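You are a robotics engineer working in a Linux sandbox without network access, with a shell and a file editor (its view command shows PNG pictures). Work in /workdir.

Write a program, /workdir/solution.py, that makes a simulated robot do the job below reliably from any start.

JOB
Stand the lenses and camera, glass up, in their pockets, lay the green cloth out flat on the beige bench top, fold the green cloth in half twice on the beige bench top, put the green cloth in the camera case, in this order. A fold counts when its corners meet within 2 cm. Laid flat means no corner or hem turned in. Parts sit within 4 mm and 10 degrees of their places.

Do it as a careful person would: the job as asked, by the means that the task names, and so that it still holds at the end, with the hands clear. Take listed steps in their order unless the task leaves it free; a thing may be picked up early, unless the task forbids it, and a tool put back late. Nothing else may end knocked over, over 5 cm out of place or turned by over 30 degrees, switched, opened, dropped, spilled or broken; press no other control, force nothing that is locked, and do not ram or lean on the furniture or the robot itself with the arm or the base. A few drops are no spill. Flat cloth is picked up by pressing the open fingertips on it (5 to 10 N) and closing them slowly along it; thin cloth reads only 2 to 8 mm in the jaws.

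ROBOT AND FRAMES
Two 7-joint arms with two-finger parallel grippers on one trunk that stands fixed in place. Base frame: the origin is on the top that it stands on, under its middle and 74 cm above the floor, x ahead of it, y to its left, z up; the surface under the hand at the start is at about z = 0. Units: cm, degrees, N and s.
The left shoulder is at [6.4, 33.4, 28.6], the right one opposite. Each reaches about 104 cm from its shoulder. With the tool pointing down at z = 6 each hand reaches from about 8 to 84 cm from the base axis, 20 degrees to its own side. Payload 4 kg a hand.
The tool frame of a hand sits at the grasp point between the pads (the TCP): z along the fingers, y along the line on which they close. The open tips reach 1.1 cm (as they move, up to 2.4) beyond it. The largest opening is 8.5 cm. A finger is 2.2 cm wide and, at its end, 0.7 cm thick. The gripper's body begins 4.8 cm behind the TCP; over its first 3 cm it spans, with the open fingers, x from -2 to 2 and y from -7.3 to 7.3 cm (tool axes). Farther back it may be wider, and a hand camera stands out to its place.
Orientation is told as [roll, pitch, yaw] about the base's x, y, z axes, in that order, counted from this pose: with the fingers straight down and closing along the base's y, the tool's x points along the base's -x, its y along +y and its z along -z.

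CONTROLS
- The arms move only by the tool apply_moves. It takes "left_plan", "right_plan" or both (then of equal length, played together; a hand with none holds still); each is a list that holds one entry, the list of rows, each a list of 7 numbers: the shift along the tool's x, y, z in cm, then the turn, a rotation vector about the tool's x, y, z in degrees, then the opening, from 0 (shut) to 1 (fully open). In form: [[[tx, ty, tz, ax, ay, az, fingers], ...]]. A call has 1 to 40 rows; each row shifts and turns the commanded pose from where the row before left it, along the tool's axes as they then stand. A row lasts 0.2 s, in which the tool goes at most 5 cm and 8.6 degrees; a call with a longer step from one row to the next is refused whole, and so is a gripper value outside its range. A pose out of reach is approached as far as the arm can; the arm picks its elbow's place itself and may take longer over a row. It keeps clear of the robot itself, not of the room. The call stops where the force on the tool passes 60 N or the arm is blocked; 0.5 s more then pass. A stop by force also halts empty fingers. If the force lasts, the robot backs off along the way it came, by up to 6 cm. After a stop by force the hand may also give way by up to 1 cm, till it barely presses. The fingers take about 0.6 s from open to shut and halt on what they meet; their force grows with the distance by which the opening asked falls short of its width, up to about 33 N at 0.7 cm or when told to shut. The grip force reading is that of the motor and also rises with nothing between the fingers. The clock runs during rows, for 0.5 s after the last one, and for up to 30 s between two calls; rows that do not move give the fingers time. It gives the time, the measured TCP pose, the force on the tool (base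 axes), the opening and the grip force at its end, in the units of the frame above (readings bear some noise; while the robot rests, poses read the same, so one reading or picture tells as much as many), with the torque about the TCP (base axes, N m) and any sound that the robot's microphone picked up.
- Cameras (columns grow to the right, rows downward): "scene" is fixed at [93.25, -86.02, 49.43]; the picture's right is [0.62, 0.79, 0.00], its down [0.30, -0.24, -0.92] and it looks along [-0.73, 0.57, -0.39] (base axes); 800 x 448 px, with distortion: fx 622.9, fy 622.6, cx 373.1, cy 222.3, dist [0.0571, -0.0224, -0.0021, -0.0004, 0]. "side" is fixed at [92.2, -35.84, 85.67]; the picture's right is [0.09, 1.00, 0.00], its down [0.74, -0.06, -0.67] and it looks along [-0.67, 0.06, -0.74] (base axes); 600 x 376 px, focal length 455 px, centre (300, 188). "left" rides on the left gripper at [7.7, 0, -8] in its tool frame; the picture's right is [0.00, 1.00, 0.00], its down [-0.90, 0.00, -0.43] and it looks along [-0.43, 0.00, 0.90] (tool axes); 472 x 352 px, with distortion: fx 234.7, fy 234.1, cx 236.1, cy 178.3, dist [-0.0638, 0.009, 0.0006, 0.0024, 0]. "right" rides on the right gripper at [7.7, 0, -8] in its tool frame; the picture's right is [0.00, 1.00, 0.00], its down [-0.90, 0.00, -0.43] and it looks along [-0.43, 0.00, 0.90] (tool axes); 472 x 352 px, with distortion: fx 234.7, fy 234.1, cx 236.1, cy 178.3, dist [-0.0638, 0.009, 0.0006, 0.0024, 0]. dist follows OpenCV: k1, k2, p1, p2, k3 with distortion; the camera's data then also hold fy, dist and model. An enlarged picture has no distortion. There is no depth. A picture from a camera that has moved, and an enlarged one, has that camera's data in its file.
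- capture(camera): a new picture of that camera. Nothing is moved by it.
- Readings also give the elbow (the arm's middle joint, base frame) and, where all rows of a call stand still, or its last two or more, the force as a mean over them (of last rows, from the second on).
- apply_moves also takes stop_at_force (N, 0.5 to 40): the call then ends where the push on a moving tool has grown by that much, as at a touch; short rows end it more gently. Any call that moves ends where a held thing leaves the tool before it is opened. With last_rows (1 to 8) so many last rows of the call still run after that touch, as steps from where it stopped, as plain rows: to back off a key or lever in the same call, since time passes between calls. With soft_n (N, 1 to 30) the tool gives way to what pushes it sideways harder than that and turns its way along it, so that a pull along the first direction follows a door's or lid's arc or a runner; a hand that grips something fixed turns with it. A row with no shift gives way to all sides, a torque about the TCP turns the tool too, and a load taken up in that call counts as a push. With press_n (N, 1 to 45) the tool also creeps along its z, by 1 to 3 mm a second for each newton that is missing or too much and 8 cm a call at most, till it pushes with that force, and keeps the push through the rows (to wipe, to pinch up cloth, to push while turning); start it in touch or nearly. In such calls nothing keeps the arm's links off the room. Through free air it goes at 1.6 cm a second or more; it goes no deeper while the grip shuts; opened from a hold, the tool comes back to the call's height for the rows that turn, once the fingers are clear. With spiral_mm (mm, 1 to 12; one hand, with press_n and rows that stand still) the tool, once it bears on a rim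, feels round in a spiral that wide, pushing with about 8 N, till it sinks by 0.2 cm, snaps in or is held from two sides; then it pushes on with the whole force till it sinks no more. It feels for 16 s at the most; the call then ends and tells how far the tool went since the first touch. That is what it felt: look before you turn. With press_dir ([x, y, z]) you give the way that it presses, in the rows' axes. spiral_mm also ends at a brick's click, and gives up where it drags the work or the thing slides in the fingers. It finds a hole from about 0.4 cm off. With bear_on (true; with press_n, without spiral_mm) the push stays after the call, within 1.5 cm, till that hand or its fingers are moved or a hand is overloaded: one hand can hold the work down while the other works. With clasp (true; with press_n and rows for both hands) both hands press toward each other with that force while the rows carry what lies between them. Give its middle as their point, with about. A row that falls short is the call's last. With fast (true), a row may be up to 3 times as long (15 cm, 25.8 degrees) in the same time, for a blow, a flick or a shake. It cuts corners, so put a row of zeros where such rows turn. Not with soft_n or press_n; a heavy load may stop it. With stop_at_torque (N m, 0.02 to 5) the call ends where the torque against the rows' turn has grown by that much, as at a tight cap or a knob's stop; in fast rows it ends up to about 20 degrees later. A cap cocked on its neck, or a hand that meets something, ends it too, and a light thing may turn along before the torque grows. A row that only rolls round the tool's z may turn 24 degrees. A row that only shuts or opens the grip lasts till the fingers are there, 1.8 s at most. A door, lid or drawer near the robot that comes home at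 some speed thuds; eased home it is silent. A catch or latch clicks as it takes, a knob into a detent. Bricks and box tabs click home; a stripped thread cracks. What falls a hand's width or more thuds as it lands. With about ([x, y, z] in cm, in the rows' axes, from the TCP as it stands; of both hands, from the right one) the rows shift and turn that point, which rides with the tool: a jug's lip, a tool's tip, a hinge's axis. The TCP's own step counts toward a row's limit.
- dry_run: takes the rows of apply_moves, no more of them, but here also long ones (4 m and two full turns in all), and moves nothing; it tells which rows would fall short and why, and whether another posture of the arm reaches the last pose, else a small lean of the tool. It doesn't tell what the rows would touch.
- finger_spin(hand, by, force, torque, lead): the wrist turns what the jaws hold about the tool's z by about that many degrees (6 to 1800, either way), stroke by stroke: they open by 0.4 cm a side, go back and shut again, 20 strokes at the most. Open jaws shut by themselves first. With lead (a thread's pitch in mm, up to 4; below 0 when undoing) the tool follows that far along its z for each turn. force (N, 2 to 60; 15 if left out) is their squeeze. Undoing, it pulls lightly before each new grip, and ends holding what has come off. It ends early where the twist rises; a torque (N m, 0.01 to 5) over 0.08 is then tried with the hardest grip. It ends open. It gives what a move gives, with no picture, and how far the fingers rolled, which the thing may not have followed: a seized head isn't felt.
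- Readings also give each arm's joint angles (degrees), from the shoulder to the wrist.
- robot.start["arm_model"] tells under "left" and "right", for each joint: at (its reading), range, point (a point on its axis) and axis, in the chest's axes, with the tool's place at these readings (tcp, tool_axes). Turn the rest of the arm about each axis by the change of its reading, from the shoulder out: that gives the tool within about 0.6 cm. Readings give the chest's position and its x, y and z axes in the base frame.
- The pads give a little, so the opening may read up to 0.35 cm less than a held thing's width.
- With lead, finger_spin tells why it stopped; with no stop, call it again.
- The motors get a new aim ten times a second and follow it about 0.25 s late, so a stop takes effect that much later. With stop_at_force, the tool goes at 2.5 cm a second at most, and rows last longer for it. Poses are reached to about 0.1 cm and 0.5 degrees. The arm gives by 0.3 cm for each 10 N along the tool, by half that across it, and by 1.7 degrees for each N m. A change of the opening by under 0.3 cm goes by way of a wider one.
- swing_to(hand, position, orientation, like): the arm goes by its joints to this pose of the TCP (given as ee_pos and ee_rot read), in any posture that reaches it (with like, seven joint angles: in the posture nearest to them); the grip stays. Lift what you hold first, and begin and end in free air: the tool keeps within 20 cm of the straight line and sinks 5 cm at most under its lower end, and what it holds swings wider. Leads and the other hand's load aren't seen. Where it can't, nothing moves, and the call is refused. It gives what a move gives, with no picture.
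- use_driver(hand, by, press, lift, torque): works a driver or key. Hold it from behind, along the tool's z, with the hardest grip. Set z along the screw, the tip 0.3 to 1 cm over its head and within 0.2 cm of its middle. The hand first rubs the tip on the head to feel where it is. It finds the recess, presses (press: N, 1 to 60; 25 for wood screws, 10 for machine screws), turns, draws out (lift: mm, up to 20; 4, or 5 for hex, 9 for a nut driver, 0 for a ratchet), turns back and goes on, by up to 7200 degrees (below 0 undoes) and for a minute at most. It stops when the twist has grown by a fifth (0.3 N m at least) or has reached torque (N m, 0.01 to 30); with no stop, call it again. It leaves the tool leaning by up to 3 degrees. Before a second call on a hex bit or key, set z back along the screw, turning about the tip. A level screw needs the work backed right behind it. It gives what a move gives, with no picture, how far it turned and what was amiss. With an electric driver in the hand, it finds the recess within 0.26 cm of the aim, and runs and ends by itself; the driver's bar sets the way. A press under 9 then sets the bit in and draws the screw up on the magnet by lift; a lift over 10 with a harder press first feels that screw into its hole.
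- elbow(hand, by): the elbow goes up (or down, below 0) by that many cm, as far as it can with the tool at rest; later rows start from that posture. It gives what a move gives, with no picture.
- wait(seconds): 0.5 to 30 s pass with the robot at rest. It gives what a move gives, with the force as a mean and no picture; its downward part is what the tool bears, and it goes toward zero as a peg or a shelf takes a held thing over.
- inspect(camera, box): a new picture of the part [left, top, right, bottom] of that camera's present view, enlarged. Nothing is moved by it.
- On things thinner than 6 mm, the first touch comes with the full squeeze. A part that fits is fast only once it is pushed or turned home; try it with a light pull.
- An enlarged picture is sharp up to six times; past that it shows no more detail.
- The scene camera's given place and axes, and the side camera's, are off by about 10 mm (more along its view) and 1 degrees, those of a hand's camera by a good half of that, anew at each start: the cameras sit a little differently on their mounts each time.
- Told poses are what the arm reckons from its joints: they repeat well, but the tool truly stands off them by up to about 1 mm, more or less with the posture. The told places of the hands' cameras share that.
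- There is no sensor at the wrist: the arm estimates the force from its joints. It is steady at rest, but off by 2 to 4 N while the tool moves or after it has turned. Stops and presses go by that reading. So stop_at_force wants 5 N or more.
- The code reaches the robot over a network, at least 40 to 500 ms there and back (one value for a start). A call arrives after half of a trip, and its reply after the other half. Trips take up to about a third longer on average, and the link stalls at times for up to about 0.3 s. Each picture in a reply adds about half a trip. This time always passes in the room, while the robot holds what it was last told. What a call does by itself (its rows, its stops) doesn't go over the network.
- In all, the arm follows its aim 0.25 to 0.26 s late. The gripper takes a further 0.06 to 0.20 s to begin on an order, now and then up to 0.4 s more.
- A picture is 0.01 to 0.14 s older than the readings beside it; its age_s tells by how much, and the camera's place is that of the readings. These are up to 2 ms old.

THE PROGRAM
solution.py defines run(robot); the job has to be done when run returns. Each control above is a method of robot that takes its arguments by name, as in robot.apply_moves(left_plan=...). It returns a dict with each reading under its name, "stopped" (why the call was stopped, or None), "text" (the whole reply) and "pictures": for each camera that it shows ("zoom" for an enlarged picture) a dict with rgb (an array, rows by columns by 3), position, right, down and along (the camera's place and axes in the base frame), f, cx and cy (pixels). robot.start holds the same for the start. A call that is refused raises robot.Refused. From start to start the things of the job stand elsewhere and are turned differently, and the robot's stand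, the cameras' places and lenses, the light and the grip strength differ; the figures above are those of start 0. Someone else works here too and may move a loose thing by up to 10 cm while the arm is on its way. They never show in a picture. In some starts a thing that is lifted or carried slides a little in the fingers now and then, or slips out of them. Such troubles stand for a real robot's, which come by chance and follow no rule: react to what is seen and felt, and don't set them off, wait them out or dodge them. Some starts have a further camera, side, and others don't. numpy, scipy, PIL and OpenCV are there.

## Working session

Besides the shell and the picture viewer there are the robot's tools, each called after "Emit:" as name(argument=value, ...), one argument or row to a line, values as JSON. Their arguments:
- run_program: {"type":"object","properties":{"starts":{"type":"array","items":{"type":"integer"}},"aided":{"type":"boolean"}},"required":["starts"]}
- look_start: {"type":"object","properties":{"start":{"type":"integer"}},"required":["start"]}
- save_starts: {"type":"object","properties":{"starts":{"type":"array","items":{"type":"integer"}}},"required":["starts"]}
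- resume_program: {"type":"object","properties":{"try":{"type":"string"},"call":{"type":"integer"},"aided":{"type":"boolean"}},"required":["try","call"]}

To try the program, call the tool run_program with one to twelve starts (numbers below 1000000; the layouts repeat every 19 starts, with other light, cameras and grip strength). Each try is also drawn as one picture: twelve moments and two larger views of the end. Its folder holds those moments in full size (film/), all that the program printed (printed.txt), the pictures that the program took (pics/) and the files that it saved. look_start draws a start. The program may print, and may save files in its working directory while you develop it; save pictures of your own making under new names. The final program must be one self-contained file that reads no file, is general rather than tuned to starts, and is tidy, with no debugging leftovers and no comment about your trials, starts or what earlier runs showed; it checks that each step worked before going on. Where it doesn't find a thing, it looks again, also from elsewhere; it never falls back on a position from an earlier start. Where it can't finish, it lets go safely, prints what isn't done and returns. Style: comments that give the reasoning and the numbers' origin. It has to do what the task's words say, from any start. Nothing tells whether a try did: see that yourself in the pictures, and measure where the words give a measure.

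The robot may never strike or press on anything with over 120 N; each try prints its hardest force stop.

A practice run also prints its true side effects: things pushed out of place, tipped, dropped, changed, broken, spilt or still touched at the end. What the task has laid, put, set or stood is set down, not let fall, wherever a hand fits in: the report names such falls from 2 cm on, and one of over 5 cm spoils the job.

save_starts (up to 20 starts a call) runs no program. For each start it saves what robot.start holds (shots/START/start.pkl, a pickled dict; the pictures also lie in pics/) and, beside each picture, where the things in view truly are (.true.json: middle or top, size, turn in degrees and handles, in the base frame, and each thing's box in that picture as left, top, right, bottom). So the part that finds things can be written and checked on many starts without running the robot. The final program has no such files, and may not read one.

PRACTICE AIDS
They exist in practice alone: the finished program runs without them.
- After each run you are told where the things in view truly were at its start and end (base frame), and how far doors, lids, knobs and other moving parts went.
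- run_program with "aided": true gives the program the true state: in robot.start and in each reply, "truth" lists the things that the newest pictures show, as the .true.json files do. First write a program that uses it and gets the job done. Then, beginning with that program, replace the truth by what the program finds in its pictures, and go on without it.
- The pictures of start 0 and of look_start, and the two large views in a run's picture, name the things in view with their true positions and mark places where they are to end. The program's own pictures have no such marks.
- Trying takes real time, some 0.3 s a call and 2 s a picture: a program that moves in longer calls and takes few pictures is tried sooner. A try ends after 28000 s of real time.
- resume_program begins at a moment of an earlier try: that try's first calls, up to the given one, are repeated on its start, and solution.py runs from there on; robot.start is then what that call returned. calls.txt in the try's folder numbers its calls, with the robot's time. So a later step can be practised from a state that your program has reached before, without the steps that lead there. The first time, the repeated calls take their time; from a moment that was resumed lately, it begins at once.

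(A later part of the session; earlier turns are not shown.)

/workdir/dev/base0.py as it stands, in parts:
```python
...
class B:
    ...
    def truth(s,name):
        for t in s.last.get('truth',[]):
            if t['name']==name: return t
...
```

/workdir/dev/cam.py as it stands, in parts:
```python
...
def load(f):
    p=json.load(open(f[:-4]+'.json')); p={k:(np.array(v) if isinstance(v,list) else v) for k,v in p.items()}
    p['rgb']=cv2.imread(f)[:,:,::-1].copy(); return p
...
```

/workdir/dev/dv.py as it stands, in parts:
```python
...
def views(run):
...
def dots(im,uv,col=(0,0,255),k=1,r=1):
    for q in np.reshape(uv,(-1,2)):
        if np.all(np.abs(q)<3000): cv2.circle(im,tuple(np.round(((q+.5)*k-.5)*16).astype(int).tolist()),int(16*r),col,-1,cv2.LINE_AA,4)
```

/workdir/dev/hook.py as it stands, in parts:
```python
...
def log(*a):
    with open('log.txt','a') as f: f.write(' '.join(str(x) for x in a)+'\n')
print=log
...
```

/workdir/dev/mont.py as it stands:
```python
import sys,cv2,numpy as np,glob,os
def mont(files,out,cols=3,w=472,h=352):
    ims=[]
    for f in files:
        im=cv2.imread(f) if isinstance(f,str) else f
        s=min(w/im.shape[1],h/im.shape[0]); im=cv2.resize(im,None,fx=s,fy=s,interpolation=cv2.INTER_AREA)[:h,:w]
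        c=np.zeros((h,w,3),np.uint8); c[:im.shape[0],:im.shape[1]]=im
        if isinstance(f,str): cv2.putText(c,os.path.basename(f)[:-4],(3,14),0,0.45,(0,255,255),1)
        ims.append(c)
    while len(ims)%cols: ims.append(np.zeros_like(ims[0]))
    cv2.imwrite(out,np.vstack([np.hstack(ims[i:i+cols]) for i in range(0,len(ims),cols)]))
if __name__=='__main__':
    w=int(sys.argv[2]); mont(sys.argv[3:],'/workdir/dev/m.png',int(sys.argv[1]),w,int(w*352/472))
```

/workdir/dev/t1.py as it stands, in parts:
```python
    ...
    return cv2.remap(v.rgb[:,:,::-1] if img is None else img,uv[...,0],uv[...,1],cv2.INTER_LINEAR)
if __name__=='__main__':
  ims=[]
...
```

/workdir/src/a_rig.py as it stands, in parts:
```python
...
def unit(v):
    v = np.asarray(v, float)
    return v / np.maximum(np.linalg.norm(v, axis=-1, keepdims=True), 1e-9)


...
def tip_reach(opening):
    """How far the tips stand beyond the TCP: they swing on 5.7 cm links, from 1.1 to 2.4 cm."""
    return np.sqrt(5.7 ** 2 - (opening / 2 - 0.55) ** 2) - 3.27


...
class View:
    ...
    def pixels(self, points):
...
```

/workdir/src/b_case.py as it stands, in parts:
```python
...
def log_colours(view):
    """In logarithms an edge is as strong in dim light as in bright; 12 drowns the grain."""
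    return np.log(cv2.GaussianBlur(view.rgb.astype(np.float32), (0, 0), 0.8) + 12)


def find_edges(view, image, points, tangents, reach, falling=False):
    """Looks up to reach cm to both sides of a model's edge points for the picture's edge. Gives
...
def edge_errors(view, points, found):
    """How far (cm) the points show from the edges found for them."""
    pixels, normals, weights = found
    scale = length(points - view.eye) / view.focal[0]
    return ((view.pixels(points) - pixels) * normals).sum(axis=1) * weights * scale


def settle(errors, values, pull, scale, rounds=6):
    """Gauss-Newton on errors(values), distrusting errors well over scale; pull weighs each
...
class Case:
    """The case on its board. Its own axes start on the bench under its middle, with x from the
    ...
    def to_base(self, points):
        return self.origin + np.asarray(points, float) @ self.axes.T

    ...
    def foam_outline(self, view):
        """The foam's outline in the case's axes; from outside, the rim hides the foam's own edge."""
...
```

```bash
cd /workdir && cat dev/hook.py dev/exp4.py dev/dv.py
```

```text
# ---- dev instrumentation
import time as _t, pickle as _pk
np.set_printoptions(precision=2,suppress=True,linewidth=200)
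_T0=_t.time(); _N=[0]; _TR={}; _V=[0]
def log(*a):
    with open('log.txt','a') as f: f.write(' '.join(str(x) for x in a)+'\n')
print=log
_call=Rig.call
def _c(self,name,**k):
    try: r=_call(self,name,**k)
    except Trouble as e:
        log('   ! REFUSED',e); raise
    _N[0]+=1
    for t in r.get('truth',[]):
        if 'centre' in t: _TR[t['name']]=t
    if name not in('capture','inspect','dry_run'):
        hs=[h for h in HANDS if h+'_plan' in k or k.get('hand')==h]
        log('   #%d %.0fs/%.0f %s'%(_N[0],self.state['clock'],_t.time()-_T0,name[:5]),*['%s %s F%s w%.2f g%.0f el%s'%(h[0],np.round(self.pose(h)[0],2),np.round(self.force(h)),self.width(h),self.state[h+'_gripper_force'],np.round(self.state[h+'_elbow'])) for h in hs],(r['stopped'] or '')[:110],*[l for l in r['text'].split('\n') if not l.startswith(('left','right','clock','chest','stopped'))])
    return r
Rig.call=_c
_look=Rig.look
def _l(self,hand,points=None):
    v=_look(self,hand,points); _V[0]+=1; v.n=_V[0]
    pic=dict(next(iter(self.state['pictures'].values())))
    cv2.imwrite('v%03d.png'%v.n,pic.pop('rgb')[:,:,::-1])
    with open('views.pkl','ab') as f: _pk.dump(dict(n=v.n,pic=pic,hand=hand,pose={h:self.pose(h) for h in HANDS},width={h:self.width(h) for h in HANDS},mount=self.mount[hand].copy(),truth=dict(_TR),call=_N[0]),f)
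    log('   view',v.n,hand,'#%d'%_N[0])
    return v
Rig.look=_l
def snap(rig,cam='side'):
    if cam in rig.robot.start['pictures']: rig.call('capture',camera=cam)
def cl():
    t=_TR.get('green cloth')
    if t: log('CLOTH',t['own_corners'],t['top_z'],t['lies_open'],{k:v for k,v in t.items() if k not in('name','centre','corners','own_corners','top_z','lies_open')} or '')
    return t
_LAY={0: [27.1, -67.5], 1: [28.1, -77.1], 2: [24.6, -73.0], 3: [23.2, -37.6], 4: [26.1, -71.9], 5: [21.8, -78.6], 6: [28.1, -74.6], 7: [28.6, -42.7], 8: [22.5, -44.7], 9: [24.8, -38.3], 10: [24.9, -75.2], 11: [27.0, -72.6], 12: [28.9, -43.8], 13: [28.2, -78.8], 14: [22.5, -39.7], 15: [24.3, -77.2], 16: [18.4, -73.6], 17: [23.0, -74.4], 18: [18.5, -43.6]}
def layout():
    c=_TR['green cloth']['centre'][:2]
    return min(_LAY,key=lambda k:length(np.subtract(_LAY[k],c)))

def start_up(rig):
    for t in rig.robot.start.get('truth',[]):
        if 'centre' in t: _TR[t['name']]=t
    rig.swing('right',np.array([40,-45,40.]),tool_axes(180)); rig.swing('left',np.array([43,12,40.]),tool_axes(180))
    v0=rig.look('left'); vr=rig.look('right'); case=find_case(v0); vs=[v0]
    strip=case.to_base([Case.POCKET_X,0,3.3])
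    for h in HANDS:
        out=bearing(strip-shoulder(h))
        for (d,sl,to,tw),o in zip(((24,22,out+90,-70),(34,0,0,0),(24,22,out-90,70)),(8.5,8.5,4.0)):
            rig.glide({h:[(*viewpoint(h,strip,d,sl,to,tw),o)]},rest=3); vs.append(rig.look(h,case.strip()))
            if d!=34: p,a=rig.pose(h); rig.look(h,p+box_points([0,0,0.5],[1.2,o/2+1.8,2.0])@a.T)
        if h=='left': rig.glide({h:[(np.array([40,case.pose[1]+32,35.]),tool_axes(180),8.5)]}); rig.raise_elbow(h)
    case,e=fit_case(case,vs,[rig.mount[h] for h in HANDS]); log('CASE',case.pose,e,rig.mount)
    return case,vr

def tip_of(rig,h):
    p,a=rig.pose(h); return p+tip_reach(0)*a[:,2]
def yaw_of(rig,h): return lean_and_yaw(rig.pose(h)[1])[1]
def gap(a,b): return (length(a[0][:,None]-b[0])-a[1][:,None]-b[1]).min()
def pinch_pose(rig,hand,edge,inward,bite,opening,offs,flips):
    best=None; other=hand_balls(*rig.pose(OTHER[hand]),rig.width(OTHER[hand]))
    for off in offs:
        for flip in flips:
            for tilt in np.arange(-52,53,4):
                way=inward+off
                axes=turn(heading(way-90),2)@turn(heading(way),tilt)@tool_axes(way+flip)
                low=np.array([-np.clip(axes[2,0]*5,-0.7,0.7),0,tip_reach(opening)])
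                p=edge+heading(way)*(bite-opening/2)-axes@low; p[2]=-axes[2,2]*tip_reach(opening)+1.1*abs(axes[2,0])
                s=strain(hand,p,axes); s2=strain(hand,p+6*UP,axes)
                c=300*max(max(s,s2)-0.97,0)+abs(off)/4+abs(tilt)/2+2*s+(50 if axes[2,0]<-0.42 else 0)+10*max(2.5-gap(other,hand_balls(p,axes,opening)),0)
                if best is None or c<best[0]: best=c,p,axes,way,off,tilt,s
    log('pinch',hand,edge,'inward %.0f off %d tilt %d strain %.2f'%(inward,*best[4:]))
    return best[1:4]
def pinch(rig,hand,edge,inward,bite,offs=(0,),flips=(90,-90),spare=1.3):
    opening=bite+spare
    p,axes,way=pinch_pose(rig,hand,edge,inward,bite,opening,offs,flips)
    rig.glide({hand:[(p+7*UP,axes,opening)]}); rig.raise_elbow(hand); rig.glide({hand:[(p+0.7*UP,axes)]},speed=12)
    down=(axes.T@-UP).tolist()
    rig.move({hand:[rig.pose(hand)]},rest=2,press_n=7,press_dir=down)
    p,axes=rig.pose(hand)
    rig.move({hand:[(p+heading(way)*opening/2-(tip_reach(0)-tip_reach(opening))*axes[:,2],axes,0.0)]},speed=3.5,rest=1,press_n=7,press_dir=down)
    p,axes=rig.pose(hand)
    rig.move({hand:[(p+0.8*UP,axes)]},speed=10,rest=1)
    p,axes=rig.pose(hand)
    rig.look(hand,box_points(p+axes[:,2]*1.5,3)); cl()
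    ok=rig.width(hand)>0.04
    log('PINCH bite',bite,'ok' if ok else 'MISS',rig.width(hand),'tip',tip_of(rig,hand))
    if not ok: rig.move({hand:[(p+7*UP,axes)]})
    return ok
def pinch2(rig,hand,edge,inward,bite,**k):
    for more in (0,1.0,2.0):
        if pinch(rig,hand,edge,inward,bite+more,**k): return bite+more
    raise Trouble('no pinch')
def see(rig,hand,middle,dist=38,square=False):
    rig.glide({hand:[(*viewpoint(hand,middle,dist,twist=square*wrap(180-easy_yaw(hand,middle))),8.5)]},rest=1)
    v=rig.look(hand); cl()
    return Outline(v,cloth_rim(v))
def release(rig,hands,w=3.5):
    rig.move({h:[(*rig.pose(h),w)] for h in hands},speed=10,rest=1)
    rig.move({h:[easy_pose(h,tip_of(rig,h)+9*UP,yaw_of(rig,h))] for h in hands},speed=15)
def carry(rig,ways,speed=15,**k):
    rig.glide({h:[easy_pose(h,np.array(t,float),y) for t,y in w] for h,w in ways.items()},speed=speed,**k)
def fold(rig,ends,yaws,h_rel):
    ways={}
    for h in HANDS:
        a=tip_of(rig,h); b=at_height(ends[h],h_rel); L=length((b-a)[:2])/2; y0=yaw_of(rig,h)
        ways[h]=[(a+(b-a)*s+UP*np.sin(t)*(0.8*L-(a[2]+b[2])/2),y0+s*yaws[h]) for t in np.linspace(0,np.pi,9)[1:] for s in [(1-np.cos(t))/2]]
    carry(rig,ways,speed=12,rest=1); snap(rig,'scene'); cl(); log('tips',[tip_of(rig,h) for h in HANDS])

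def run(robot):
    rig=Rig(robot); case,vr=start_up(rig)
    i={0:0,1:1,3:2,2:3,4:4,7:5,5:6,6:7,8:8,10:9,11:10,9:11}[layout()]
    BITE=(1.6,2.3,3.0)[(i+i//3)%3]; HREL=(1.0,2.5)[i%2]; F2='acde'[i//3]
    log('VARIANT bite',BITE,'h',HREL,'fold2',F2)
    yL=min(case.pose[1]-12-2,-17); mid=np.array([40,yL-17.5,0])
    def survey(name,m=mid,dist=46):
        rig.glide({'left':[(np.array([40,yL+30,30.]),tool_axes(140),8.5)]}); rig.raise_elbow('left')
        o=see(rig,'right',m,dist,True); c,g=o.corners()
        log('SURVEY',name,'area %.0f'%o.area,c[:,:2].round(1).tolist(),'gaps',g,'sides',length(c-np.roll(c,-1,0)),'wav %.2f'%o.waviness(c),'edge',front_edge(o.view,m[1]))
        return o,c,g
    heap=Outline(vr,cloth_rim(vr)).middle
    def grab(h,middle,score):
        for k in range(3):
            o=see(rig,h,middle); tips=o.tips(); log('tips',[(t[0][:2].round(1).tolist(),round(t[2])) for t in tips])
            t=max(tips,key=lambda t:score(t,o))
            if pinch(rig,h,t[0],t[1],3.0+0.7*k,offs=(0,20,-20,40,-40),spare=1.6): return
        raise Trouble('no pinch')
    def spread(ins,yaws,x_end,h_end,feel):
        ys={'left':yL-ins,'right':yL-35+ins}
        def both(way,less=0,**k): carry(rig,{h:[((x,ys[h]-SIDE[h]*less,z),yaws[h]) for x,z in way] for h in HANDS},**k)
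        both([(48,22),(58,37)],less=2 if feel else 0.3)
        if feel:
            log('STRETCH',rig.move({h:[easy_pose(h,np.array([58,ys[h]+SIDE[h]*1.0,37]),yaws[h])] for h in HANDS},speed=2,stop_at_force=6)); cl()
            d=length(tip_of(rig,'left')-tip_of(rig,'right')); log('span',d); ins=(35-d)/2+0.4; ys={'left':yL-ins,'right':yL-35+ins}
        both([(62,37)],rest=2); snap(rig,'scene'); cl()
        both([(62,12),(58,6),(x_end+8,5),(x_end,h_end)]); snap(rig,'scene'); cl()
    for attempt in range(2):
        grab('right',heap,lambda t,o:length(t[0]-o.middle)-t[2]/10+0.3*t[0][0])
        p=tip_of(rig,'right'); T=np.array([38,yL-2,0.])
        lv=viewpoint('left',T+12*UP,38,65,-80)
        rig.glide({'right':[easy_pose('right',np.array([p[0],p[1]+5,33]),160),easy_pose('right',T+46*UP,180)],'left':[rig.pose('left'),lv]},rest=3)
        v=rig.look('left'); cl()
        rays=v.rays(cloth_rim(v)); n=unit(at_height(T-v.eye,0)); P=v.eye+rays*((T-v.eye)@n/(rays@n))[:,None]
        low=P[P[:,2].argmin()]; hang=46-low[2]; log('low',low,'hang',hang)
        carry(rig,{'right':[(T+(hang+1)*UP,180),(T+[0,-0.6*hang,0.5*hang],180),(T+[0,-hang-4,3.5],160)]})
        grab('left',T+[0,-10,0],lambda t,o:length(t[0]-tip_of(rig,'right'))-t[2]/20)
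        d=length(tip_of(rig,'left')-tip_of(rig,'right')); log('span',d)
        yaws={h:yaw_of(rig,h) for h in HANDS}
        lim=lambda h,y:easy_yaw(h,mid+[0,16*SIDE[h],0])+np.clip(wrap(y-easy_yaw(h,mid+[0,16*SIDE[h],0])),-85,85)
        yaws={h:lim(h,yaws[h]) for h in HANDS}; ys={'left':yL-2,'right':yL-2-d}
        carry(rig,{h:[((x,ys[h],z),yaws[h]) for x,z in [(48,22),(61,35)]] for h in HANDS},rest=2); snap(rig,'scene'); cl()
        carry(rig,{h:[((x,ys[h],z),yaws[h]) for x,z in [(61,12),(57,6),(23,3)]] for h in HANDS})
        release(rig,['right'],5)
        grab('right',np.array([42,yL-20,0.]),lambda t,o:t[0][0]-t[2]/20)
        a,b=tip_of(rig,'left'),tip_of(rig,'right'); log('span',length(a-b))
        rot=wrap(-90-bearing(b-a)); yaws={'right':lim('right',yaw_of(rig,'right')+rot),'left':lim('left',yaws['left']-45)}
        spread(2.2,yaws,23,2.0,True); release(rig,HANDS,5)
        o,c,g=survey('rough'); heap=o.middle
        if g[2:].max()<1.0 and 32.5<length(c[2]-c[3])<36.5: break
    else: return
    def hem(a,b,bite):
        along=unit(b-a); inward=bearing(along)+90
        if heading(inward)@(o.middle-a)<0: inward+=180
        flip=wrap(90-inward); flip=90*np.sign(flip)
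        return {h:pinch2(rig,h,e,inward,bite,flips=(flip,)) for h,e in (('right',b-1.6*along),('left',a+1.6*along))}
    hem(c[3],c[2],BITE)
    spread(1.75,{h:90 for h in HANDS},21.5+BITE,HREL,False); release(rig,HANDS)
    o,c,g=survey('flat')
    b=hem(c[0],c[1],BITE); u=unit(c[2]-c[3]); w=unit(c[3]-c[0]+c[2]-c[1])
    fold(rig,{'left':c[3]+1.6*u-b['left']*w,'right':c[2]-1.6*u-b['right']*w},{h:0 for h in HANDS},HREL); release(rig,HANDS)
    o,c,g=survey('fold1',mid+[7,0,0],34)
    for k in (2,3): rig.look('right',box_points(c[k],[5,5,0]))
    B2=BITE+0.7
    s0,f0,s1,f1=(c[1],c[2],c[0],c[3]) if F2=='e' else (c[0],c[3],c[1],c[2])
    go=unit(f1-f0+s1-s0); ac=unit(f0-s0); G=bearing(go); sg=np.sign(go[1])
    br=pinch2(rig,'right',f0-1.8*ac,G,B2,flips=(90*sg,),spare=1.8)
    if F2=='a': bl=pinch2(rig,'left',s0+1.6*ac,G,B2,flips=(90*sg,),spare=1.8); end=s1+1.6*ac-bl*go; dy=-30
    if F2=='c': bl=pinch2(rig,'left',s0,G+45,B2+0.7,flips=(-90,)); end=s1+0.7*bl*(ac-go); dy=-90
    if F2=='d': bl=pinch2(rig,'left',s0+1.6*go,G+90,BITE,flips=(90,)); end=s1+bl*ac-1.6*go; dy=-60
    if F2=='e': bl=pinch2(rig,'left',s0+0.8*go,G-68,BITE,flips=(90,)); end=s1+0.93*bl*ac-(0.8+0.37*bl)*go; dy=100
    fold(rig,{'left':end,'right':f1-1.8*ac-br*go},{'left':dy,'right':0},HREL+0.3); release(rig,HANDS)
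    o,c,g=survey('fold2',(s1+f1)/2-8.7*go,26)
    # transfer by the edge that faces the case
    bay=case.to_base([3.4,0,1.3]); ac=unit(c[3]-c[0]); G=bearing(ac)-90; B3=B2+0.7
    if F2=='e':
        bs={h:pinch2(rig,h,e,G,B3,flips=(-90,),spare=1.8) for h,e in (('right',c[3]-2*ac),('left',c[0]+2*ac))}
    elif i%3==0:
        bs={'right':pinch2(rig,'right',c[3]-2*ac,G,B3,flips=(-90,)),'left':pinch2(rig,'left',c[0]+2.5*heading(G),G+90,B2,flips=(90,))}
    else: bs={'right':pinch2(rig,'right',(c[3]+c[0])/2,G,B3,flips=(-90,))}
    ways={}
    for h in bs:
        a=tip_of(rig,h); e=at_height(a-c.mean(0)+bay,1.3+HREL+0.3); y=yaw_of(rig,h)
        ways[h]=[(at_height(a+[0,3,0],7),y),(at_height(e-[0,20,0],9),y),(at_height(e-[0,4,0],7),y),(e+[0,0.8,0],y)]
    carry(rig,{h:w[:2] for h,w in ways.items()},speed=10); snap(rig,'scene'); cl()
    carry(rig,{h:w[2:] for h,w in ways.items()},speed=10); snap(rig,'scene'); cl()
    release(rig,list(bs))
    rig.glide({'left':[(np.array([42,case.pose[1]+32,30.]),tool_axes(170),8.5)]})
    see(rig,'right',bay,30,True); log('END')
import sys,pickle,glob,os
sys.path.insert(0,'/workdir/dev')
for f in sorted(glob.glob('/workdir/src/*.py')): exec(compile(open(f).read(),f,'exec'))
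from mont import mont
np.set_printoptions(precision=2,suppress=True,linewidth=200)
def views(run):
    run=glob.glob('/workdir/runs/'+run)[0]; out={}; M={h:np.zeros(6) for h in HANDS}
    with open(run+'/views.pkl','rb') as f:
        while 1:
            try: d=pickle.load(f)
            except EOFError: break
            d['pic']['rgb']=cv2.imread(run+'/v%03d.png'%d['n'])[:,:,::-1]
            M[d['hand']][:]=d['mount']
            v=View(d['pic'],M[d['hand']],d['pose'][d['hand']],d['width'][d['hand']]); v.d=d; v.n=d['n']; v.truth=d['truth']; out[d['n']]=v
    return out
S6=(3,4,6,7,8,9,10,13,15,16,17,18)
def cal6(s):
    V=views(f'006_start{s}'); cy=V[10].truth['camera case']['centre'][1]
    c,e=fit_case(Case(36.5,cy,0),[V[n] for n in (1,10,11,13,18,19,21)],[V[1].mount,V[2].mount])
    return V,c,e
def ortho(v,c,half,s=10,z=0,img=None):
    X,Y=np.meshgrid(np.arange(-half,half,1/s)+c[0],np.arange(-half,half,1/s)+c[1],indexing='ij')
    uv=v.pixels(np.dstack([X,Y,X*0+z])).astype(np.float32)
    return cv2.remap(v.rgb[:,:,::-1] if img is None else img,uv[...,0],uv[...,1],cv2.INTER_LINEAR)
def dots(im,uv,col=(0,0,255),k=1,r=1):
    for q in np.reshape(uv,(-1,2)):
        if np.all(np.abs(q)<3000): cv2.circle(im,tuple(np.round(((q+.5)*k-.5)*16).astype(int).tolist()),int(16*r),col,-1,cv2.LINE_AA,4)
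```

```bash
cd /workdir && python3 dev/mont.py 4 400 runs/006_start8/v00{3,4,5,6,7,8,9}.png runs/006_start8/v01{4,5,6,7,0}.png runs/006_start15/v00{3,6,7,8}.png && cat dev/exp2.py && python3 - <<'E'
import sys; sys.path.insert(0,'dev')
from dv import *
V=views('006_start8')
for k,t in V[9].truth.items(): print(k,t)
for n in (1,3,6,14): print(V[n].size,V[n].focal,V[n].eye,V[n].tool[0])
E
```

```text
def run(robot):
    rig=Rig(robot)
    for t in robot.start['truth']:
        if 'centre' in t: _TR[t['name']]=t
    cy=_TR['camera case']['centre'][1]; cl0=at_height(_TR['green cloth']['centre'],0)
    home={'right':(np.array([40,-45,40.]),tool_axes(180)),'left':(np.array([42,25,40.]),tool_axes(180))}
    for h in (('right','left') if cy>0 else ('left','right')): rig.swing(h,*home[h])
    rig.look('left'); rig.look('right')
    home['left']=(np.array([40,cy+34,38.]),tool_axes(180))
    strip=np.array([25,cy,3.3]); zone=np.array([40,cy+22,2.])
    for slant,toward,twist in ((25,180,0),(25,-90,60),(25,90,-60)):
        rig.move({'left':[viewpoint('left',zone,36,slant,toward,twist)]}); rig.raise_elbow('left')
        rig.look('left',box_points(zone,[18,11,2]))
    for n in ('silver lens','black lens','gold lens','blue camera'):
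        rig.look('left',box_points(_TR[n]['centre'],3.5))
    for h in HANDS:
        for d,tw in ((24,-80),(34,0),(24,80)):
            rig.move({h:[viewpoint(h,strip,d,0,0,tw)]}); rig.raise_elbow(h)
            rig.look(h,box_points(strip,[5,12.5,0]))
            if tw==0: rig.look(h)
        rig.move({h:[home[h]]}); rig.raise_elbow(h)
        if h=='left':
            for n in ('silver lens','black lens','gold lens','blue camera'):
                rig.look('left',box_points(_TR[n]['centre'],3.5))
    for toward in (180,0):
        rig.move({'right':[viewpoint('right',cl0,34,15,toward,0)]})
        rig.look('right',box_points(cl0,[16,14,0]))
silver lens {'name': 'silver lens', 'centre': [35.2, 43.5, 2.4], 'size': [3.6, 3.6, 3.8], 'yaw': -64.0, 'tilt': 20, 'foot_top_z': [-0.2, 5.0]}
black lens {'name': 'black lens', 'centre': [25.1, 37.3, 3.6], 'size': [2.9, 2.9, 5.4], 'yaw': 90.0, 'tilt': 0, 'foot_top_z': [0.9, 6.3]}
gold lens {'name': 'gold lens', 'centre': [32.8, 35.4, 3.0], 'size': [2.3, 2.3, 4.2], 'yaw': 102.0, 'tilt': 0, 'foot_top_z': [0.9, 5.1]}
blue camera {'name': 'blue camera', 'centre': [42.6, 45.4, 1.5], 'size': [3.0, 4.2, 4.0], 'yaw': -87.0, 'tilt': 90, 'foot_top_z': [0.0, 3.0]}
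green cloth {'name': 'green cloth', 'centre': [22.5, -44.7, 1.7], 'corners': [[37.4, -40.6, 1.5], [32.8, -36.5, 1.6], [12.2, -42.0, 0.1], [14.8, -54.6, 1.0]], 'top_z': 7.6, 'own_corners': [[17.2, -51.1, 0.1], [12.2, -42.0, 0.1], [34.4, -44.4, 0.1], [21.1, -51.2, 2.8]], 'lies_open': 0.24}
camera kit board {'name': 'camera kit board', 'centre': [36.5, 25.5, 0.5], 'size': [33.0, 33.0, 0.9], 'yaw': 90.0, 'tilt': 0, 'foot_top_z': [0.0, 0.9]}
camera case {'name': 'camera case', 'centre': [36.5, 21.0, 2.2], 'size': [22.8, 30.6, 2.6], 'yaw': 90.0, 'tilt': 0, 'foot_top_z': [0.9, 3.5]}
[472 352] [234.7 234.1] [49.72 24.95 47.96] [41.98 25.03 39.97]
[472 351] [283.8 283.8] [55.27 42.81 34.64] [46.1  42.   28.49]
[472 351] [1170.6 1170.6] [39.91 27.58 34.66] [39.05 36.96 28.58]
[472 351] [1366.6 1366.6] [47.86 54.89 45.89] [40.11 55.   37.91]
```

View /workdir/dev/m.png

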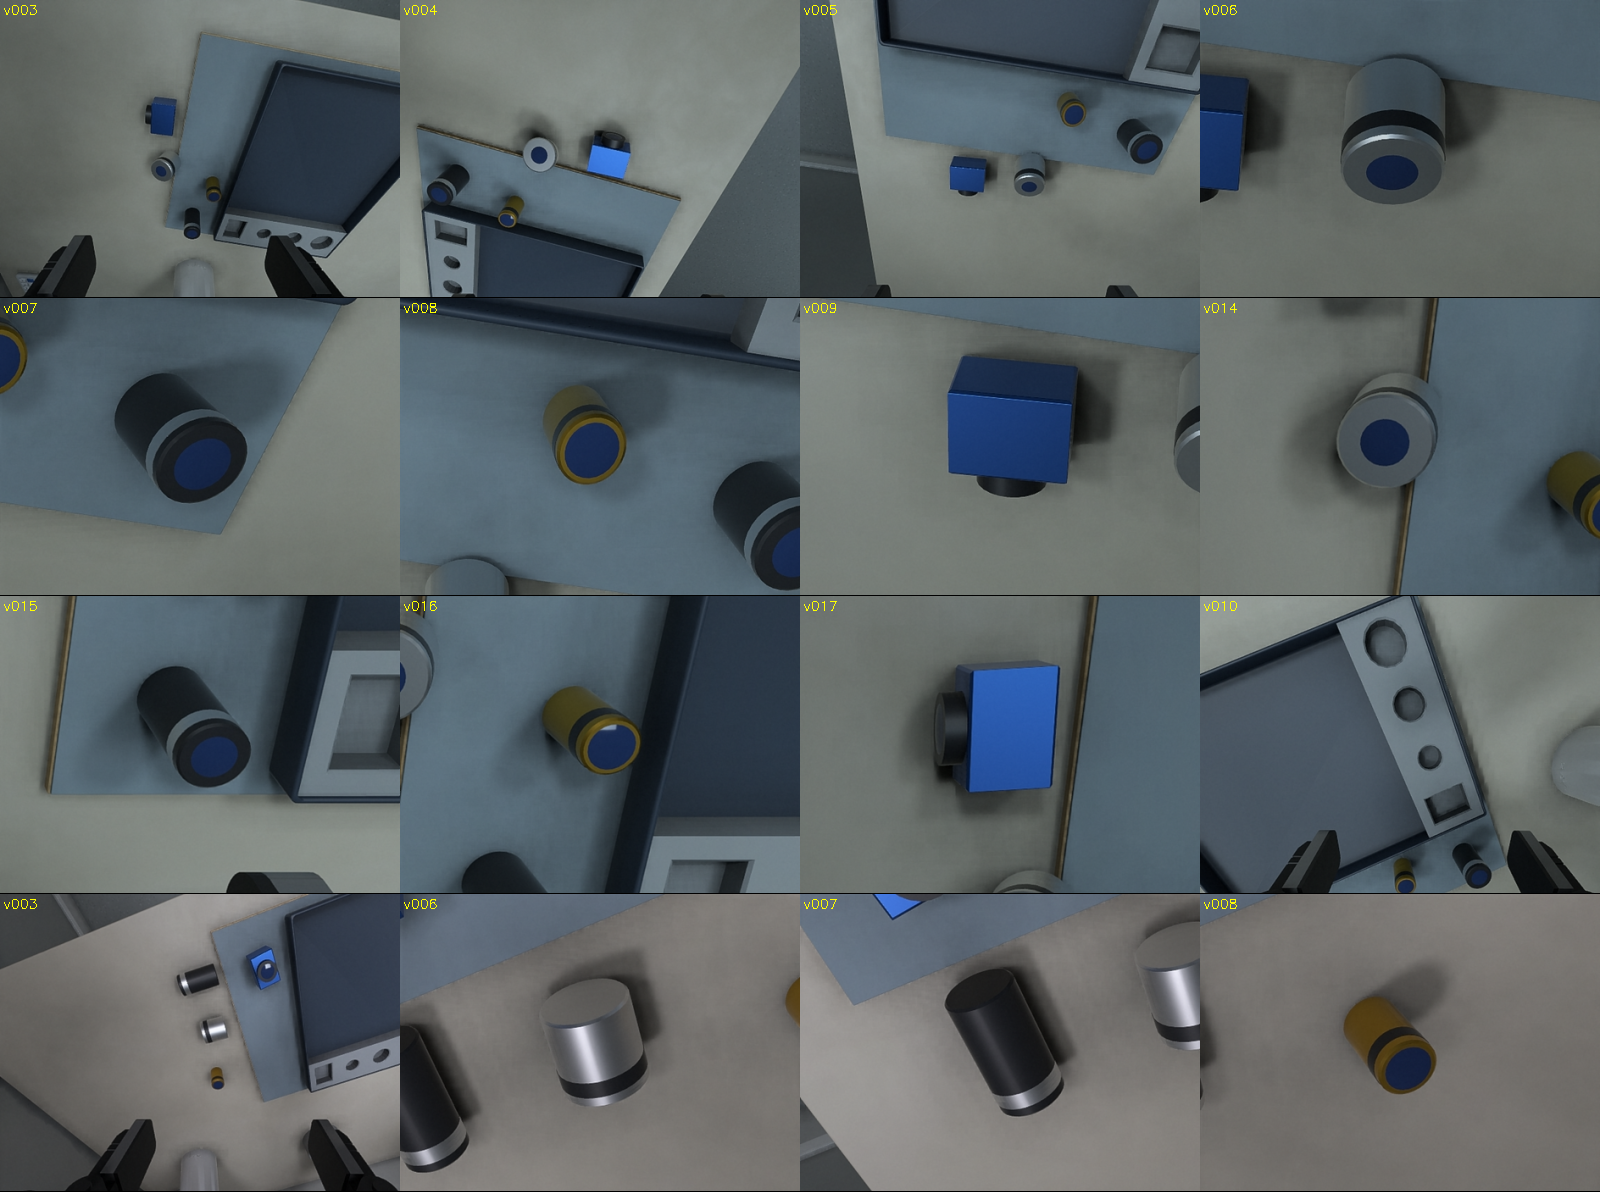

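```bash
cd /workdir && ls shots | tr '\n' ' '; ls shots/0 shots/0/pics; python3 - <<'E'
import json,glob
for s in range(19):
    T={}
    for f in glob.glob(f'shots/{s}/pics/*.true.json'):
        d=json.load(open(f))
        for t in (d if isinstance(d,list) else d.get('things',d)):
            if 'centre' in t: T[t['name']]=t
    c=T['camera case']
    print(s,c['centre'][:2],c['yaw'],'|',*['%s (%.1f,%.1f,%.1f) y%d t%d |'%(n[:4],T[n]['centre'][0],T[n]['centre'][1]-c['centre'][1],T[n]['centre'][2],T[n]['yaw'],T[n]['tilt']) for n in ('silver lens','black lens','gold lens','blue camera')])
E
```

```text
0 1 10 11 12 13 14 15 16 17 18 19 2 3 4 5 6 7 8 9 shots/0:
pics
start.pkl

shots/0/pics:
000_left.json
000_left.png
000_left.true.json
000_right.json
000_right.png
000_right.true.json
000_scene.json
000_scene.png
000_scene.true.json
000_side.json
000_side.png
000_side.true.json
0 [36.5, -9.0] 90.0 | silv (45.5,17.2,2.8) y-157 t0 | blac (30.3,26.3,2.7) y-10 t0 | gold (51.9,14.3,3.0) y37 t0 | blue (50.6,23.5,2.0) y2 t0 |
1 [36.5, -9.0] 90.0 | silv (51.8,16.2,2.8) y45 t0 | blac (33.1,17.6,3.6) y64 t0 | gold (43.8,32.5,2.1) y-167 t0 | blue (40.0,23.5,2.0) y169 t0 |
2 [36.5, -9.0] 90.0 | silv (42.5,23.3,1.9) y-89 t0 | blac (38.0,17.0,3.6) y-99 t0 | gold (54.9,19.7,2.1) y26 t0 | blue (34.6,28.2,2.0) y90 t0 |
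3 [36.5, 21.0] 90.0 | silv (53.9,28.9,1.9) y-162 t0 | blac (36.7,19.5,3.6) y-156 t0 | gold (31.6,14.6,3.0) y71 t0 | blue (42.8,23.6,2.4) y-61 t19 |
4 [36.5, -9.0] 90.0 | silv (51.7,22.4,2.4) y142 t22 | blac (29.2,15.0,3.6) y-3 t0 | gold (33.8,24.3,1.1) y-179 t90 | blue (26.1,30.8,2.0) y-97 t0 |
5 [36.5, -9.0] 90.0 | silv (45.8,19.8,2.8) y53 t0 | blac (27.7,15.5,3.6) y-69 t0 | gold (54.3,15.0,2.1) y79 t0 | blue (29.8,30.2,2.0) y48 t0 |
6 [36.5, -9.0] 90.0 | silv (44.6,23.4,1.9) y19 t0 | blac (51.6,23.8,1.4) y-175 t90 | gold (33.3,23.7,1.1) y-179 t90 | blue (55.5,14.9,2.0) y180 t0 |
7 [36.5, 21.0] 90.0 | silv (48.7,19.1,2.8) y-154 t0 | blac (21.4,15.6,3.6) y-179 t0 | gold (40.2,20.5,3.0) y-92 t0 | blue (35.6,18.5,2.9) y-159 t0 |
8 [36.5, 21.0] 90.0 | silv (35.2,22.5,2.4) y-64 t20 | blac (25.1,16.3,3.6) y90 t0 | gold (32.8,14.4,3.0) y102 t0 | blue (42.6,24.4,1.5) y-87 t90 |
9 [36.5, 21.0] 90.0 | silv (40.1,26.8,1.9) y0 t0 | blac (35.3,23.7,1.4) y0 t90 | gold (36.4,33.1,2.1) y20 t0 | blue (55.5,15.3,2.4) y-109 t14 |
10 [36.5, -9.0] 90.0 | silv (47.6,22.6,2.4) y-94 t19 | blac (38.4,16.1,3.6) y174 t0 | gold (52.4,19.8,3.0) y-122 t0 | blue (33.6,23.6,2.4) y-169 t12 |
11 [36.5, -9.0] 90.0 | silv (39.0,17.5,2.8) y85 t0 | blac (25.1,16.3,3.6) y90 t0 | gold (48.8,20.4,3.0) y-37 t0 | blue (28.1,31.4,2.0) y-46 t0 |
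12 [36.5, 21.0] 90.0 | silv (54.5,22.1,1.9) y120 t0 | blac (25.1,16.3,3.6) y90 t0 | gold (35.1,22.8,2.1) y-87 t0 | blue (42.2,22.6,2.5) y-40 t15 |
13 [36.5, -9.0] 90.0 | silv (43.8,22.5,2.4) y6 t20 | blac (47.2,14.7,3.6) y176 t0 | gold (51.5,19.7,3.0) y46 t0 | blue (29.3,31.9,2.0) y-13 t0 |
14 [36.5, 21.0] 90.0 | silv (37.6,23.4,1.9) y56 t0 | blac (35.5,30.7,2.7) y-39 t0 | gold (55.9,12.6,2.1) y-158 t0 | blue (29.3,15.7,2.9) y-99 t0 |
15 [36.5, -9.0] 90.0 | silv (40.5,25.1,1.8) y-5 t90 | blac (48.2,24.6,1.4) y178 t90 | gold (31.3,27.9,2.1) y-9 t0 | blue (47.0,15.6,2.9) y-83 t0 |
16 [36.5, -9.0] 90.0 | silv (52.8,15.8,2.8) y-36 t0 | blac (55.6,23.6,2.7) y106 t0 | gold (39.6,27.0,2.1) y3 t0 | blue (46.3,20.4,2.9) y93 t0 |
17 [36.5, -9.0] 90.0 | silv (40.3,16.3,2.8) y90 t0 | blac (34.3,18.9,3.6) y-171 t0 | gold (51.9,22.7,2.1) y24 t0 | blue (44.2,26.3,2.0) y12 t0 |
18 [36.5, 21.0] 90.0 | silv (40.3,16.3,2.8) y90 t0 | blac (46.7,24.3,1.4) y-180 t90 | gold (35.1,16.3,3.0) y41 t0 | blue (24.5,26.5,2.0) y-60 t0 |
```

```bash
cd /workdir && cat dev/t8.py; python3 dev/mont.py 3 472 runs/008_start0/v00{4,7,9}.png runs/008_start0/v012.png runs/008_start3/v007.png runs/008_start3/v012.png; grep -n "PINCH\|view" runs/008_start0/log.txt | head -30
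```

```text
from dv import *
import re
ims=[]
for s in (0,3,4,7,5,6,11):
    V=views(f'008_start{s}'); L=open(f'/workdir/runs/008_start{s}/log.txt').read().split('\n'); got={}
    for l in L:
        m=re.match(r'\s+view (\d+)',l)
        if m: n=int(m[1])
        if l.startswith('SURVEY'): got[l.split()[1]]=n
    for k in (1,2):
        v=V[got['fold1']+k]; t=V[got['fold1']].truth['green cloth']; im=v.rgb[:,:,::-1]; im=(255*np.clip(im/np.percentile(im,99)*1.2,0,1)).astype(np.uint8).copy()
        dots(im,v.pixels(t['own_corners']),r=2); cv2.putText(im,f'{s}',(3,22),0,0.8,(0,0,255),2); ims.append(im)
mont(ims,'/workdir/dev/m.png',4,380,283)
3:   view 1 left #3
4:   view 2 right #4
6:   view 3 left #6
7:   view 4 left #7
9:   view 5 left #9
11:   view 6 left #11
12:   view 7 left #12
15:   view 8 right #15
16:   view 9 right #16
18:   view 10 right #18
20:   view 11 right #20
21:   view 12 right #21
25:   view 13 right #23
34:   view 14 right #29
36:PINCH bite 3.0 ok 0.2 tip [ 40.97 -64.65   0.65]
38:   view 15 left #31
43:   view 16 left #34
52:   view 17 left #40
54:PINCH bite 3.0 ok 0.17 tip [ 30.74 -39.05   0.43]
62:   view 18 right #47
71:   view 19 right #53
73:PINCH bite 3.0 ok 0.17 tip [ 53.33 -32.02   0.64]
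88:   view 20 right #64
97:   view 21 right #70
99:PINCH bite 1.6 MISS 0.0 tip [ 52.54 -56.88   0.46]
107:   view 22 right #77
109:PINCH bite 2.6 ok 0.2 tip [ 51.46 -56.93   0.36]
116:   view 23 left #83
118:PINCH bite 1.6 ok 0.17 tip [ 52.75 -27.6    0.49]
128:   view 24 right #93
```

View /workdir/dev/m.png

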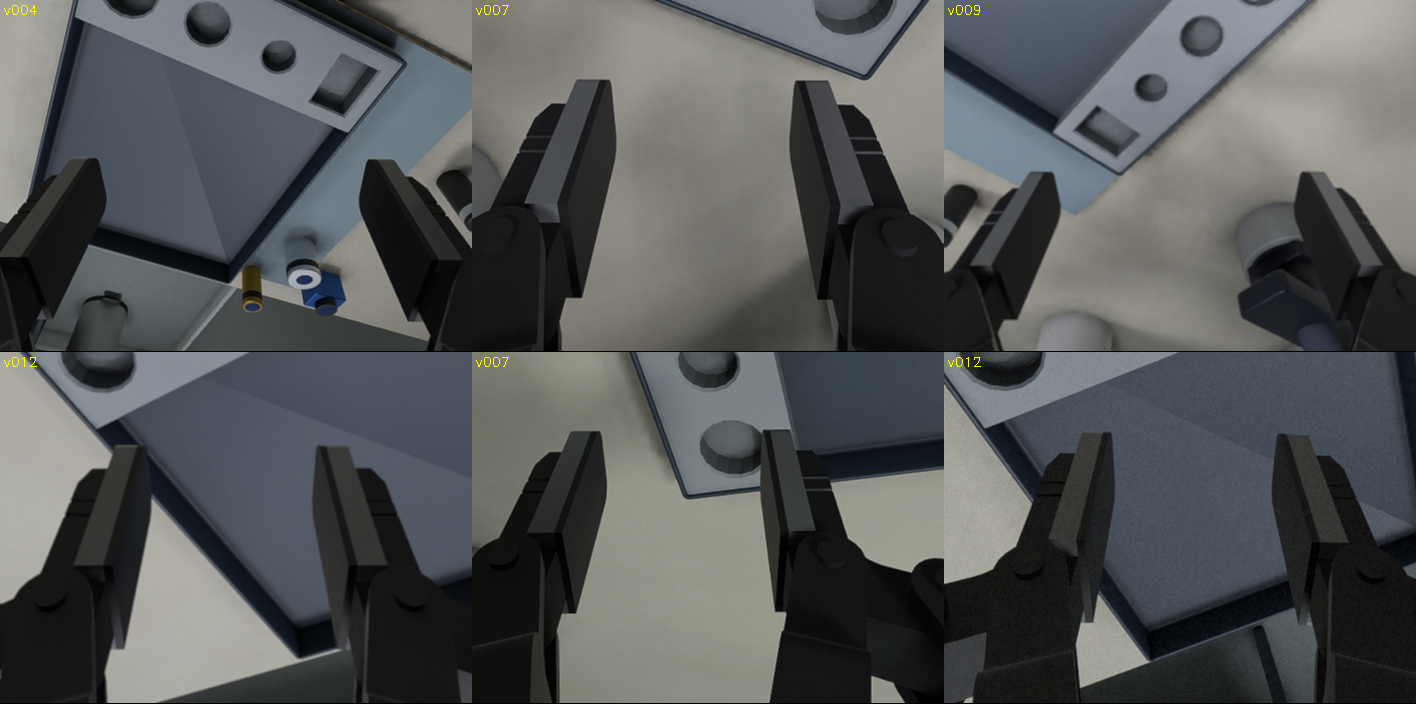

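```bash
cd /workdir/dev && cat > c1.py <<'E'
from dv import *
from scipy.optimize import least_squares
import re
def pad_outline(view,g=np.zeros(5)):
    p,axes=view.tool; gap=view.opening/2+g[0]; tip=tip_reach(view.opening)+g[1]; hx=1.1+g[2]; th=0.75+g[3]; L=3.75+g[4]
    P,T=[],[]
    for s in (-1,1):
        c=np.array([(hx,gap+th,tip-0.8),(hx,gap+th,tip),(hx,gap,tip),(-hx,gap,tip),(-hx,gap,tip-L),(-hx,gap+0.35,tip-L)])*(1,s,1)
        for a,b,n in zip(c,c[1:],(4,8,10,16,4)):
            P.append(a+np.outer(np.linspace(.25,.8,n),b-a)); T.append(np.tile(-s*unit(b-a),(n,1)))
    return p+np.vstack(P)@axes.T,np.vstack(T)@axes.T
if __name__=='__main__':
  ims=[];D=[]
  for s in (0,1,2,3,4,5,6,7,8,9,10,11):
    V=views(f'008_start{s}'); L=open(f'/workdir/runs/008_start{s}/log.txt').read()
    pose=[float(x) for x in re.search(r'CASE \[(.*?)\]',L)[1].split()]; case=Case(*pose); cy=V[3].truth['camera case']['centre'][1]
    for h,sv,fv in (('left',(3,5,6),(4,7)),('right',(8,10,11),(9,12))):
        it=[]
        for n in sv:
            v=V[n]; P,T=case.foam_outline(v); it.append(('s',v,P,find_edges(v,log_colours(v)[...,0],case.to_base(P),T@case.axes.T,0.3,True)))
        m0=v.mount.copy()
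        for n in fv:
            v=V[n]; P,T=pad_outline(v); img=log_colours(v)[...,2]; v.mount[:]=m0
            for reach in (0.8,0.5,0.3,0.15,0.1):
                f=find_edges(v,img,P,T,reach,True)
                def err(x): v.mount[:]=x; return edge_errors(v,P,f)
                x=settle(err,v.mount.copy(),np.full(6,0.1*reach),0.03); e=err(x)
            it.append(('f',v,P,f)); print(s,h,n,m0,x,'med %.3f'%np.median(abs(e)),'w %.2f'%f[2].mean())
            if s in(0,3,7): im=v.rgb[:,:,::-1].copy(); dots(im,v.pixels(P)); dots(im,f[0],(0,255,0)); ims.append(im)
        D.append((s,h,cy,m0,it))
  mont(ims,'m.png',4,400,297)
  pickle.dump(D,open('c1.pkl','wb'))
E
python3 c1.py
```

```text
0 left 4 [ 0.08  0.03  0.79 -0.34 -0.16 -0.03] [ 0.2   1.11  0.42  6.79 -0.02 -0.07] med 0.038 w 0.95
0 left 7 [ 0.08  0.03  0.79 -0.34 -0.16 -0.03] [ 0.13  1.65  0.53  8.19 -0.36 -0.27] med 0.010 w 0.98
0 right 9 [ 0.16 -0.39 -0.11 -0.06 -0.25  0.14] [ 0.18  0.56 -0.51  5.87 -0.56 -0.  ] med 0.023 w 0.82
0 right 12 [ 0.16 -0.39 -0.11 -0.06 -0.25  0.14] [ 0.05 -0.12 -0.21  1.53  0.2  -0.11] med 0.003 w 0.71
1 left 4 [-0.12 -0.49 -0.85 -0.05 -0.44 -0.03] [ 0.04  1.28 -1.33  8.41 -0.31  0.15] med 0.030 w 0.90
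1 left 7 [-0.12 -0.49 -0.85 -0.05 -0.44 -0.03] [-0.03  1.33 -1.35  8.3  -0.59  0.09] med 0.011 w 0.98
1 right 9 [ 0.36 -0.85 -0.86  0.25 -0.62 -0.1 ] [ 0.87 -0.78 -1.06  1.82 -2.91  0.37] med 0.011 w 0.81
1 right 12 [ 0.36 -0.85 -0.86  0.25 -0.62 -0.1 ] [-0.2   0.61 -1.33  7.39  0.89 -1.17] med 0.010 w 0.84
2 left 4 [-0.62  0.33  0.63 -0.4  -0.58  0.92] [-0.37  1.63  0.29  7.53 -1.04  0.76] med 0.032 w 0.93
2 left 7 [-0.62  0.33  0.63 -0.4  -0.58  0.92] [-0.08  1.32  0.4   5.77 -2.23  1.6 ] med 0.015 w 0.98
2 right 9 [-0.05  0.2   0.35 -0.89 -1.46  0.02] [-0.44  1.58 -0.04  7.13 -0.57 -0.08] med 0.041 w 1.00
2 right 12 [-0.05  0.2   0.35 -0.89 -1.46  0.02] [-0.61  1.6   0.1   6.29 -0.28 -0.61] med 0.012 w 0.86
3 left 4 [ 0.38 -0.76 -0.95 -1.42  0.48  1.55] [ 0.84  1.06 -1.37  6.45 -0.15  0.41] med 0.022 w 0.89
3 left 7 [ 0.38 -0.76 -0.95 -1.42  0.48  1.55] [ 1.13  0.73 -0.56  3.94 -2.3   0.52] med 0.016 w 0.89
3 right 9 [-0.3  -0.05 -0.63  0.11 -0.32  0.25] [-0.31 -0.01 -0.64  0.33 -0.44 -0.38] med 0.008 w 0.77
3 right 12 [-0.3  -0.05 -0.63  0.11 -0.32  0.25] [-0.32  1.12 -0.89  6.63 -0.01 -0.57] med 0.012 w 0.85
4 left 4 [-0.29 -0.57 -0.34  0.13  0.59  0.07] [ 0.69  0.24 -0.51  4.27 -2.87  1.82] med 0.012 w 0.82
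4 left 7 [-0.29 -0.57 -0.34  0.13  0.59  0.07] [ 0.    0.89 -0.64  7.86  0.28 -0.36] med 0.009 w 0.98
4 right 9 [ 0.88  0.25 -0.06 -0.41 -1.5  -0.39] [ 0.27  1.74 -0.49  7.63 -0.18 -0.34] med 0.037 w 0.98
4 right 12 [ 0.88  0.25 -0.06 -0.41 -1.5  -0.39] [ 0.17  1.62 -0.41  6.69 -0.26 -0.49] med 0.010 w 0.93
5 left 4 [ 0.15 -0.1   0.01 -0.28  0.52  0.33] [ 0.31  1.52 -0.36  8.69  0.54  0.28] med 0.025 w 0.88
5 left 7 [ 0.15 -0.1   0.01 -0.28  0.52  0.33] [ 0.23  1.31 -0.21  7.09  0.21  0.24] med 0.009 w 0.96
5 right 9 [-0.09  0.44 -1.8   0.3   0.39  0.72] [-0.51  1.   -1.92  3.37  2.21 -0.92] med 0.010 w 0.75
5 right 12 [-0.09  0.44 -1.8   0.3   0.39  0.72] [ 0.12  1.99 -2.03  7.66 -0.08  0.61] med 0.008 w 0.94
6 left 4 [ 0.49  0.01  0.15 -0.62  0.08 -0.01] [ 0.69  1.25 -0.12  6.43 -0.4   0.08] med 0.023 w 0.89
6 left 7 [ 0.49  0.01  0.15 -0.62  0.08 -0.01] [ 0.51  1.62 -0.14  7.79  0.07  0.04] med 0.011 w 0.98
6 right 9 [ 0.04  0.24 -0.5   0.28  0.87  0.24] [ 0.31  0.91 -0.66  3.93 -0.14  0.56] med 0.012 w 0.78
6 right 12 [ 0.04  0.24 -0.5   0.28  0.87  0.24] [ 0.16  1.62 -0.71  7.18  0.56  0.15] med 0.010 w 0.95
7 left 4 [ 0.41  0.    0.25 -0.84  0.32 -0.  ] [ 0.79  1.63 -0.04  7.5   0.13 -0.56] med 0.030 w 0.93
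7 left 7 [ 0.41  0.    0.25 -0.84  0.32 -0.  ] [ 0.67  1.7   0.06  7.47 -0.14 -0.57] med 0.010 w 0.99
7 right 9 [-0.19 -0.31 -0.26 -0.11 -0.28  0.28] [-0.3  -0.29 -0.26 -0.   -0.03 -0.22] med 0.002 w 0.75
7 right 12 [-0.19 -0.31 -0.26 -0.11 -0.28  0.28] [-0.19  0.99 -0.51  6.98 -0.15 -0.15] med 0.008 w 0.85
8 left 4 [-0.53  0.22 -0.3  -0.75  0.02  0.27] [ 0.73  1.47 -0.5   5.13 -4.11  1.95] med 0.011 w 0.85
8 left 7 [-0.53  0.22 -0.3  -0.75  0.02  0.27] [-0.43  1.82 -0.58  7.28 -0.    0.03] med 0.010 w 0.96
8 right 9 [-0.12  0.03  0.7  -0.1  -0.18  0.39] [-0.01  0.1   0.71  0.17 -0.43  0.27] med 0.006 w 0.75
8 right 12 [-0.12  0.03  0.7  -0.1  -0.18  0.39] [-0.04  1.25  0.46  6.86 -0.44  0.15] med 0.008 w 0.82
9 left 4 [-0.04 -0.06  0.28 -0.39  0.67 -0.66] [-0.09  1.15  0.01  6.7   0.8  -0.55] med 0.029 w 0.91
9 left 7 [-0.04 -0.06  0.28 -0.39  0.67 -0.66] [ 0.07  1.53  0.03  7.65  0.6  -0.51] med 0.008 w 0.93
9 right 9 [-0.02  0.5   1.06  0.88 -0.93 -0.02] [-0.37  1.55  0.63  8.36 -0.37  0.05] med 0.045 w 1.00
9 right 12 [-0.02  0.5   1.06  0.88 -0.93 -0.02] [-0.31  1.52  0.69  8.06 -0.41  0.18] med 0.008 w 0.85
10 left 4 [-0.22 -0.37  1.81 -0.03 -0.15 -0.13] [-0.14  0.63  1.46  6.95 -0.71  0.04] med 0.032 w 0.86
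10 left 7 [-0.22 -0.37  1.81 -0.03 -0.15 -0.13] [-0.05  0.53  1.53  5.95 -0.26 -0.37] med 0.009 w 0.90
10 right 9 [-0.13 -0.34  0.06  0.9  -0.64 -0.45] [-0.38  0.44 -0.39  6.9   0.14 -0.5 ] med 0.028 w 0.91
10 right 12 [-0.13 -0.34  0.06  0.9  -0.64 -0.45] [-0.62 -0.53  0.04  0.73  0.69 -1.21] med 0.003 w 0.68
11 left 4 [-0.27  0.12 -0.28 -0.96  0.24  0.4 ] [-0.1   2.05 -0.73  8.47 -0.15  0.66] med 0.035 w 0.95
11 left 7 [-0.27  0.12 -0.28 -0.96  0.24  0.4 ] [-0.25  1.67 -0.69  6.78 -0.    0.67] med 0.011 w 0.98
11 right 9 [-0.19 -0.28 -0.09  0.59 -0.2   0.23] [ 0.7  -0.22 -0.17  1.95 -3.72  0.86] med 0.018 w 0.79
11 right 12 [-0.19 -0.28 -0.09  0.59 -0.2   0.23] [-0.04  1.12 -0.29  7.76 -0.56  0.5 ] med 0.009 w 0.82
```

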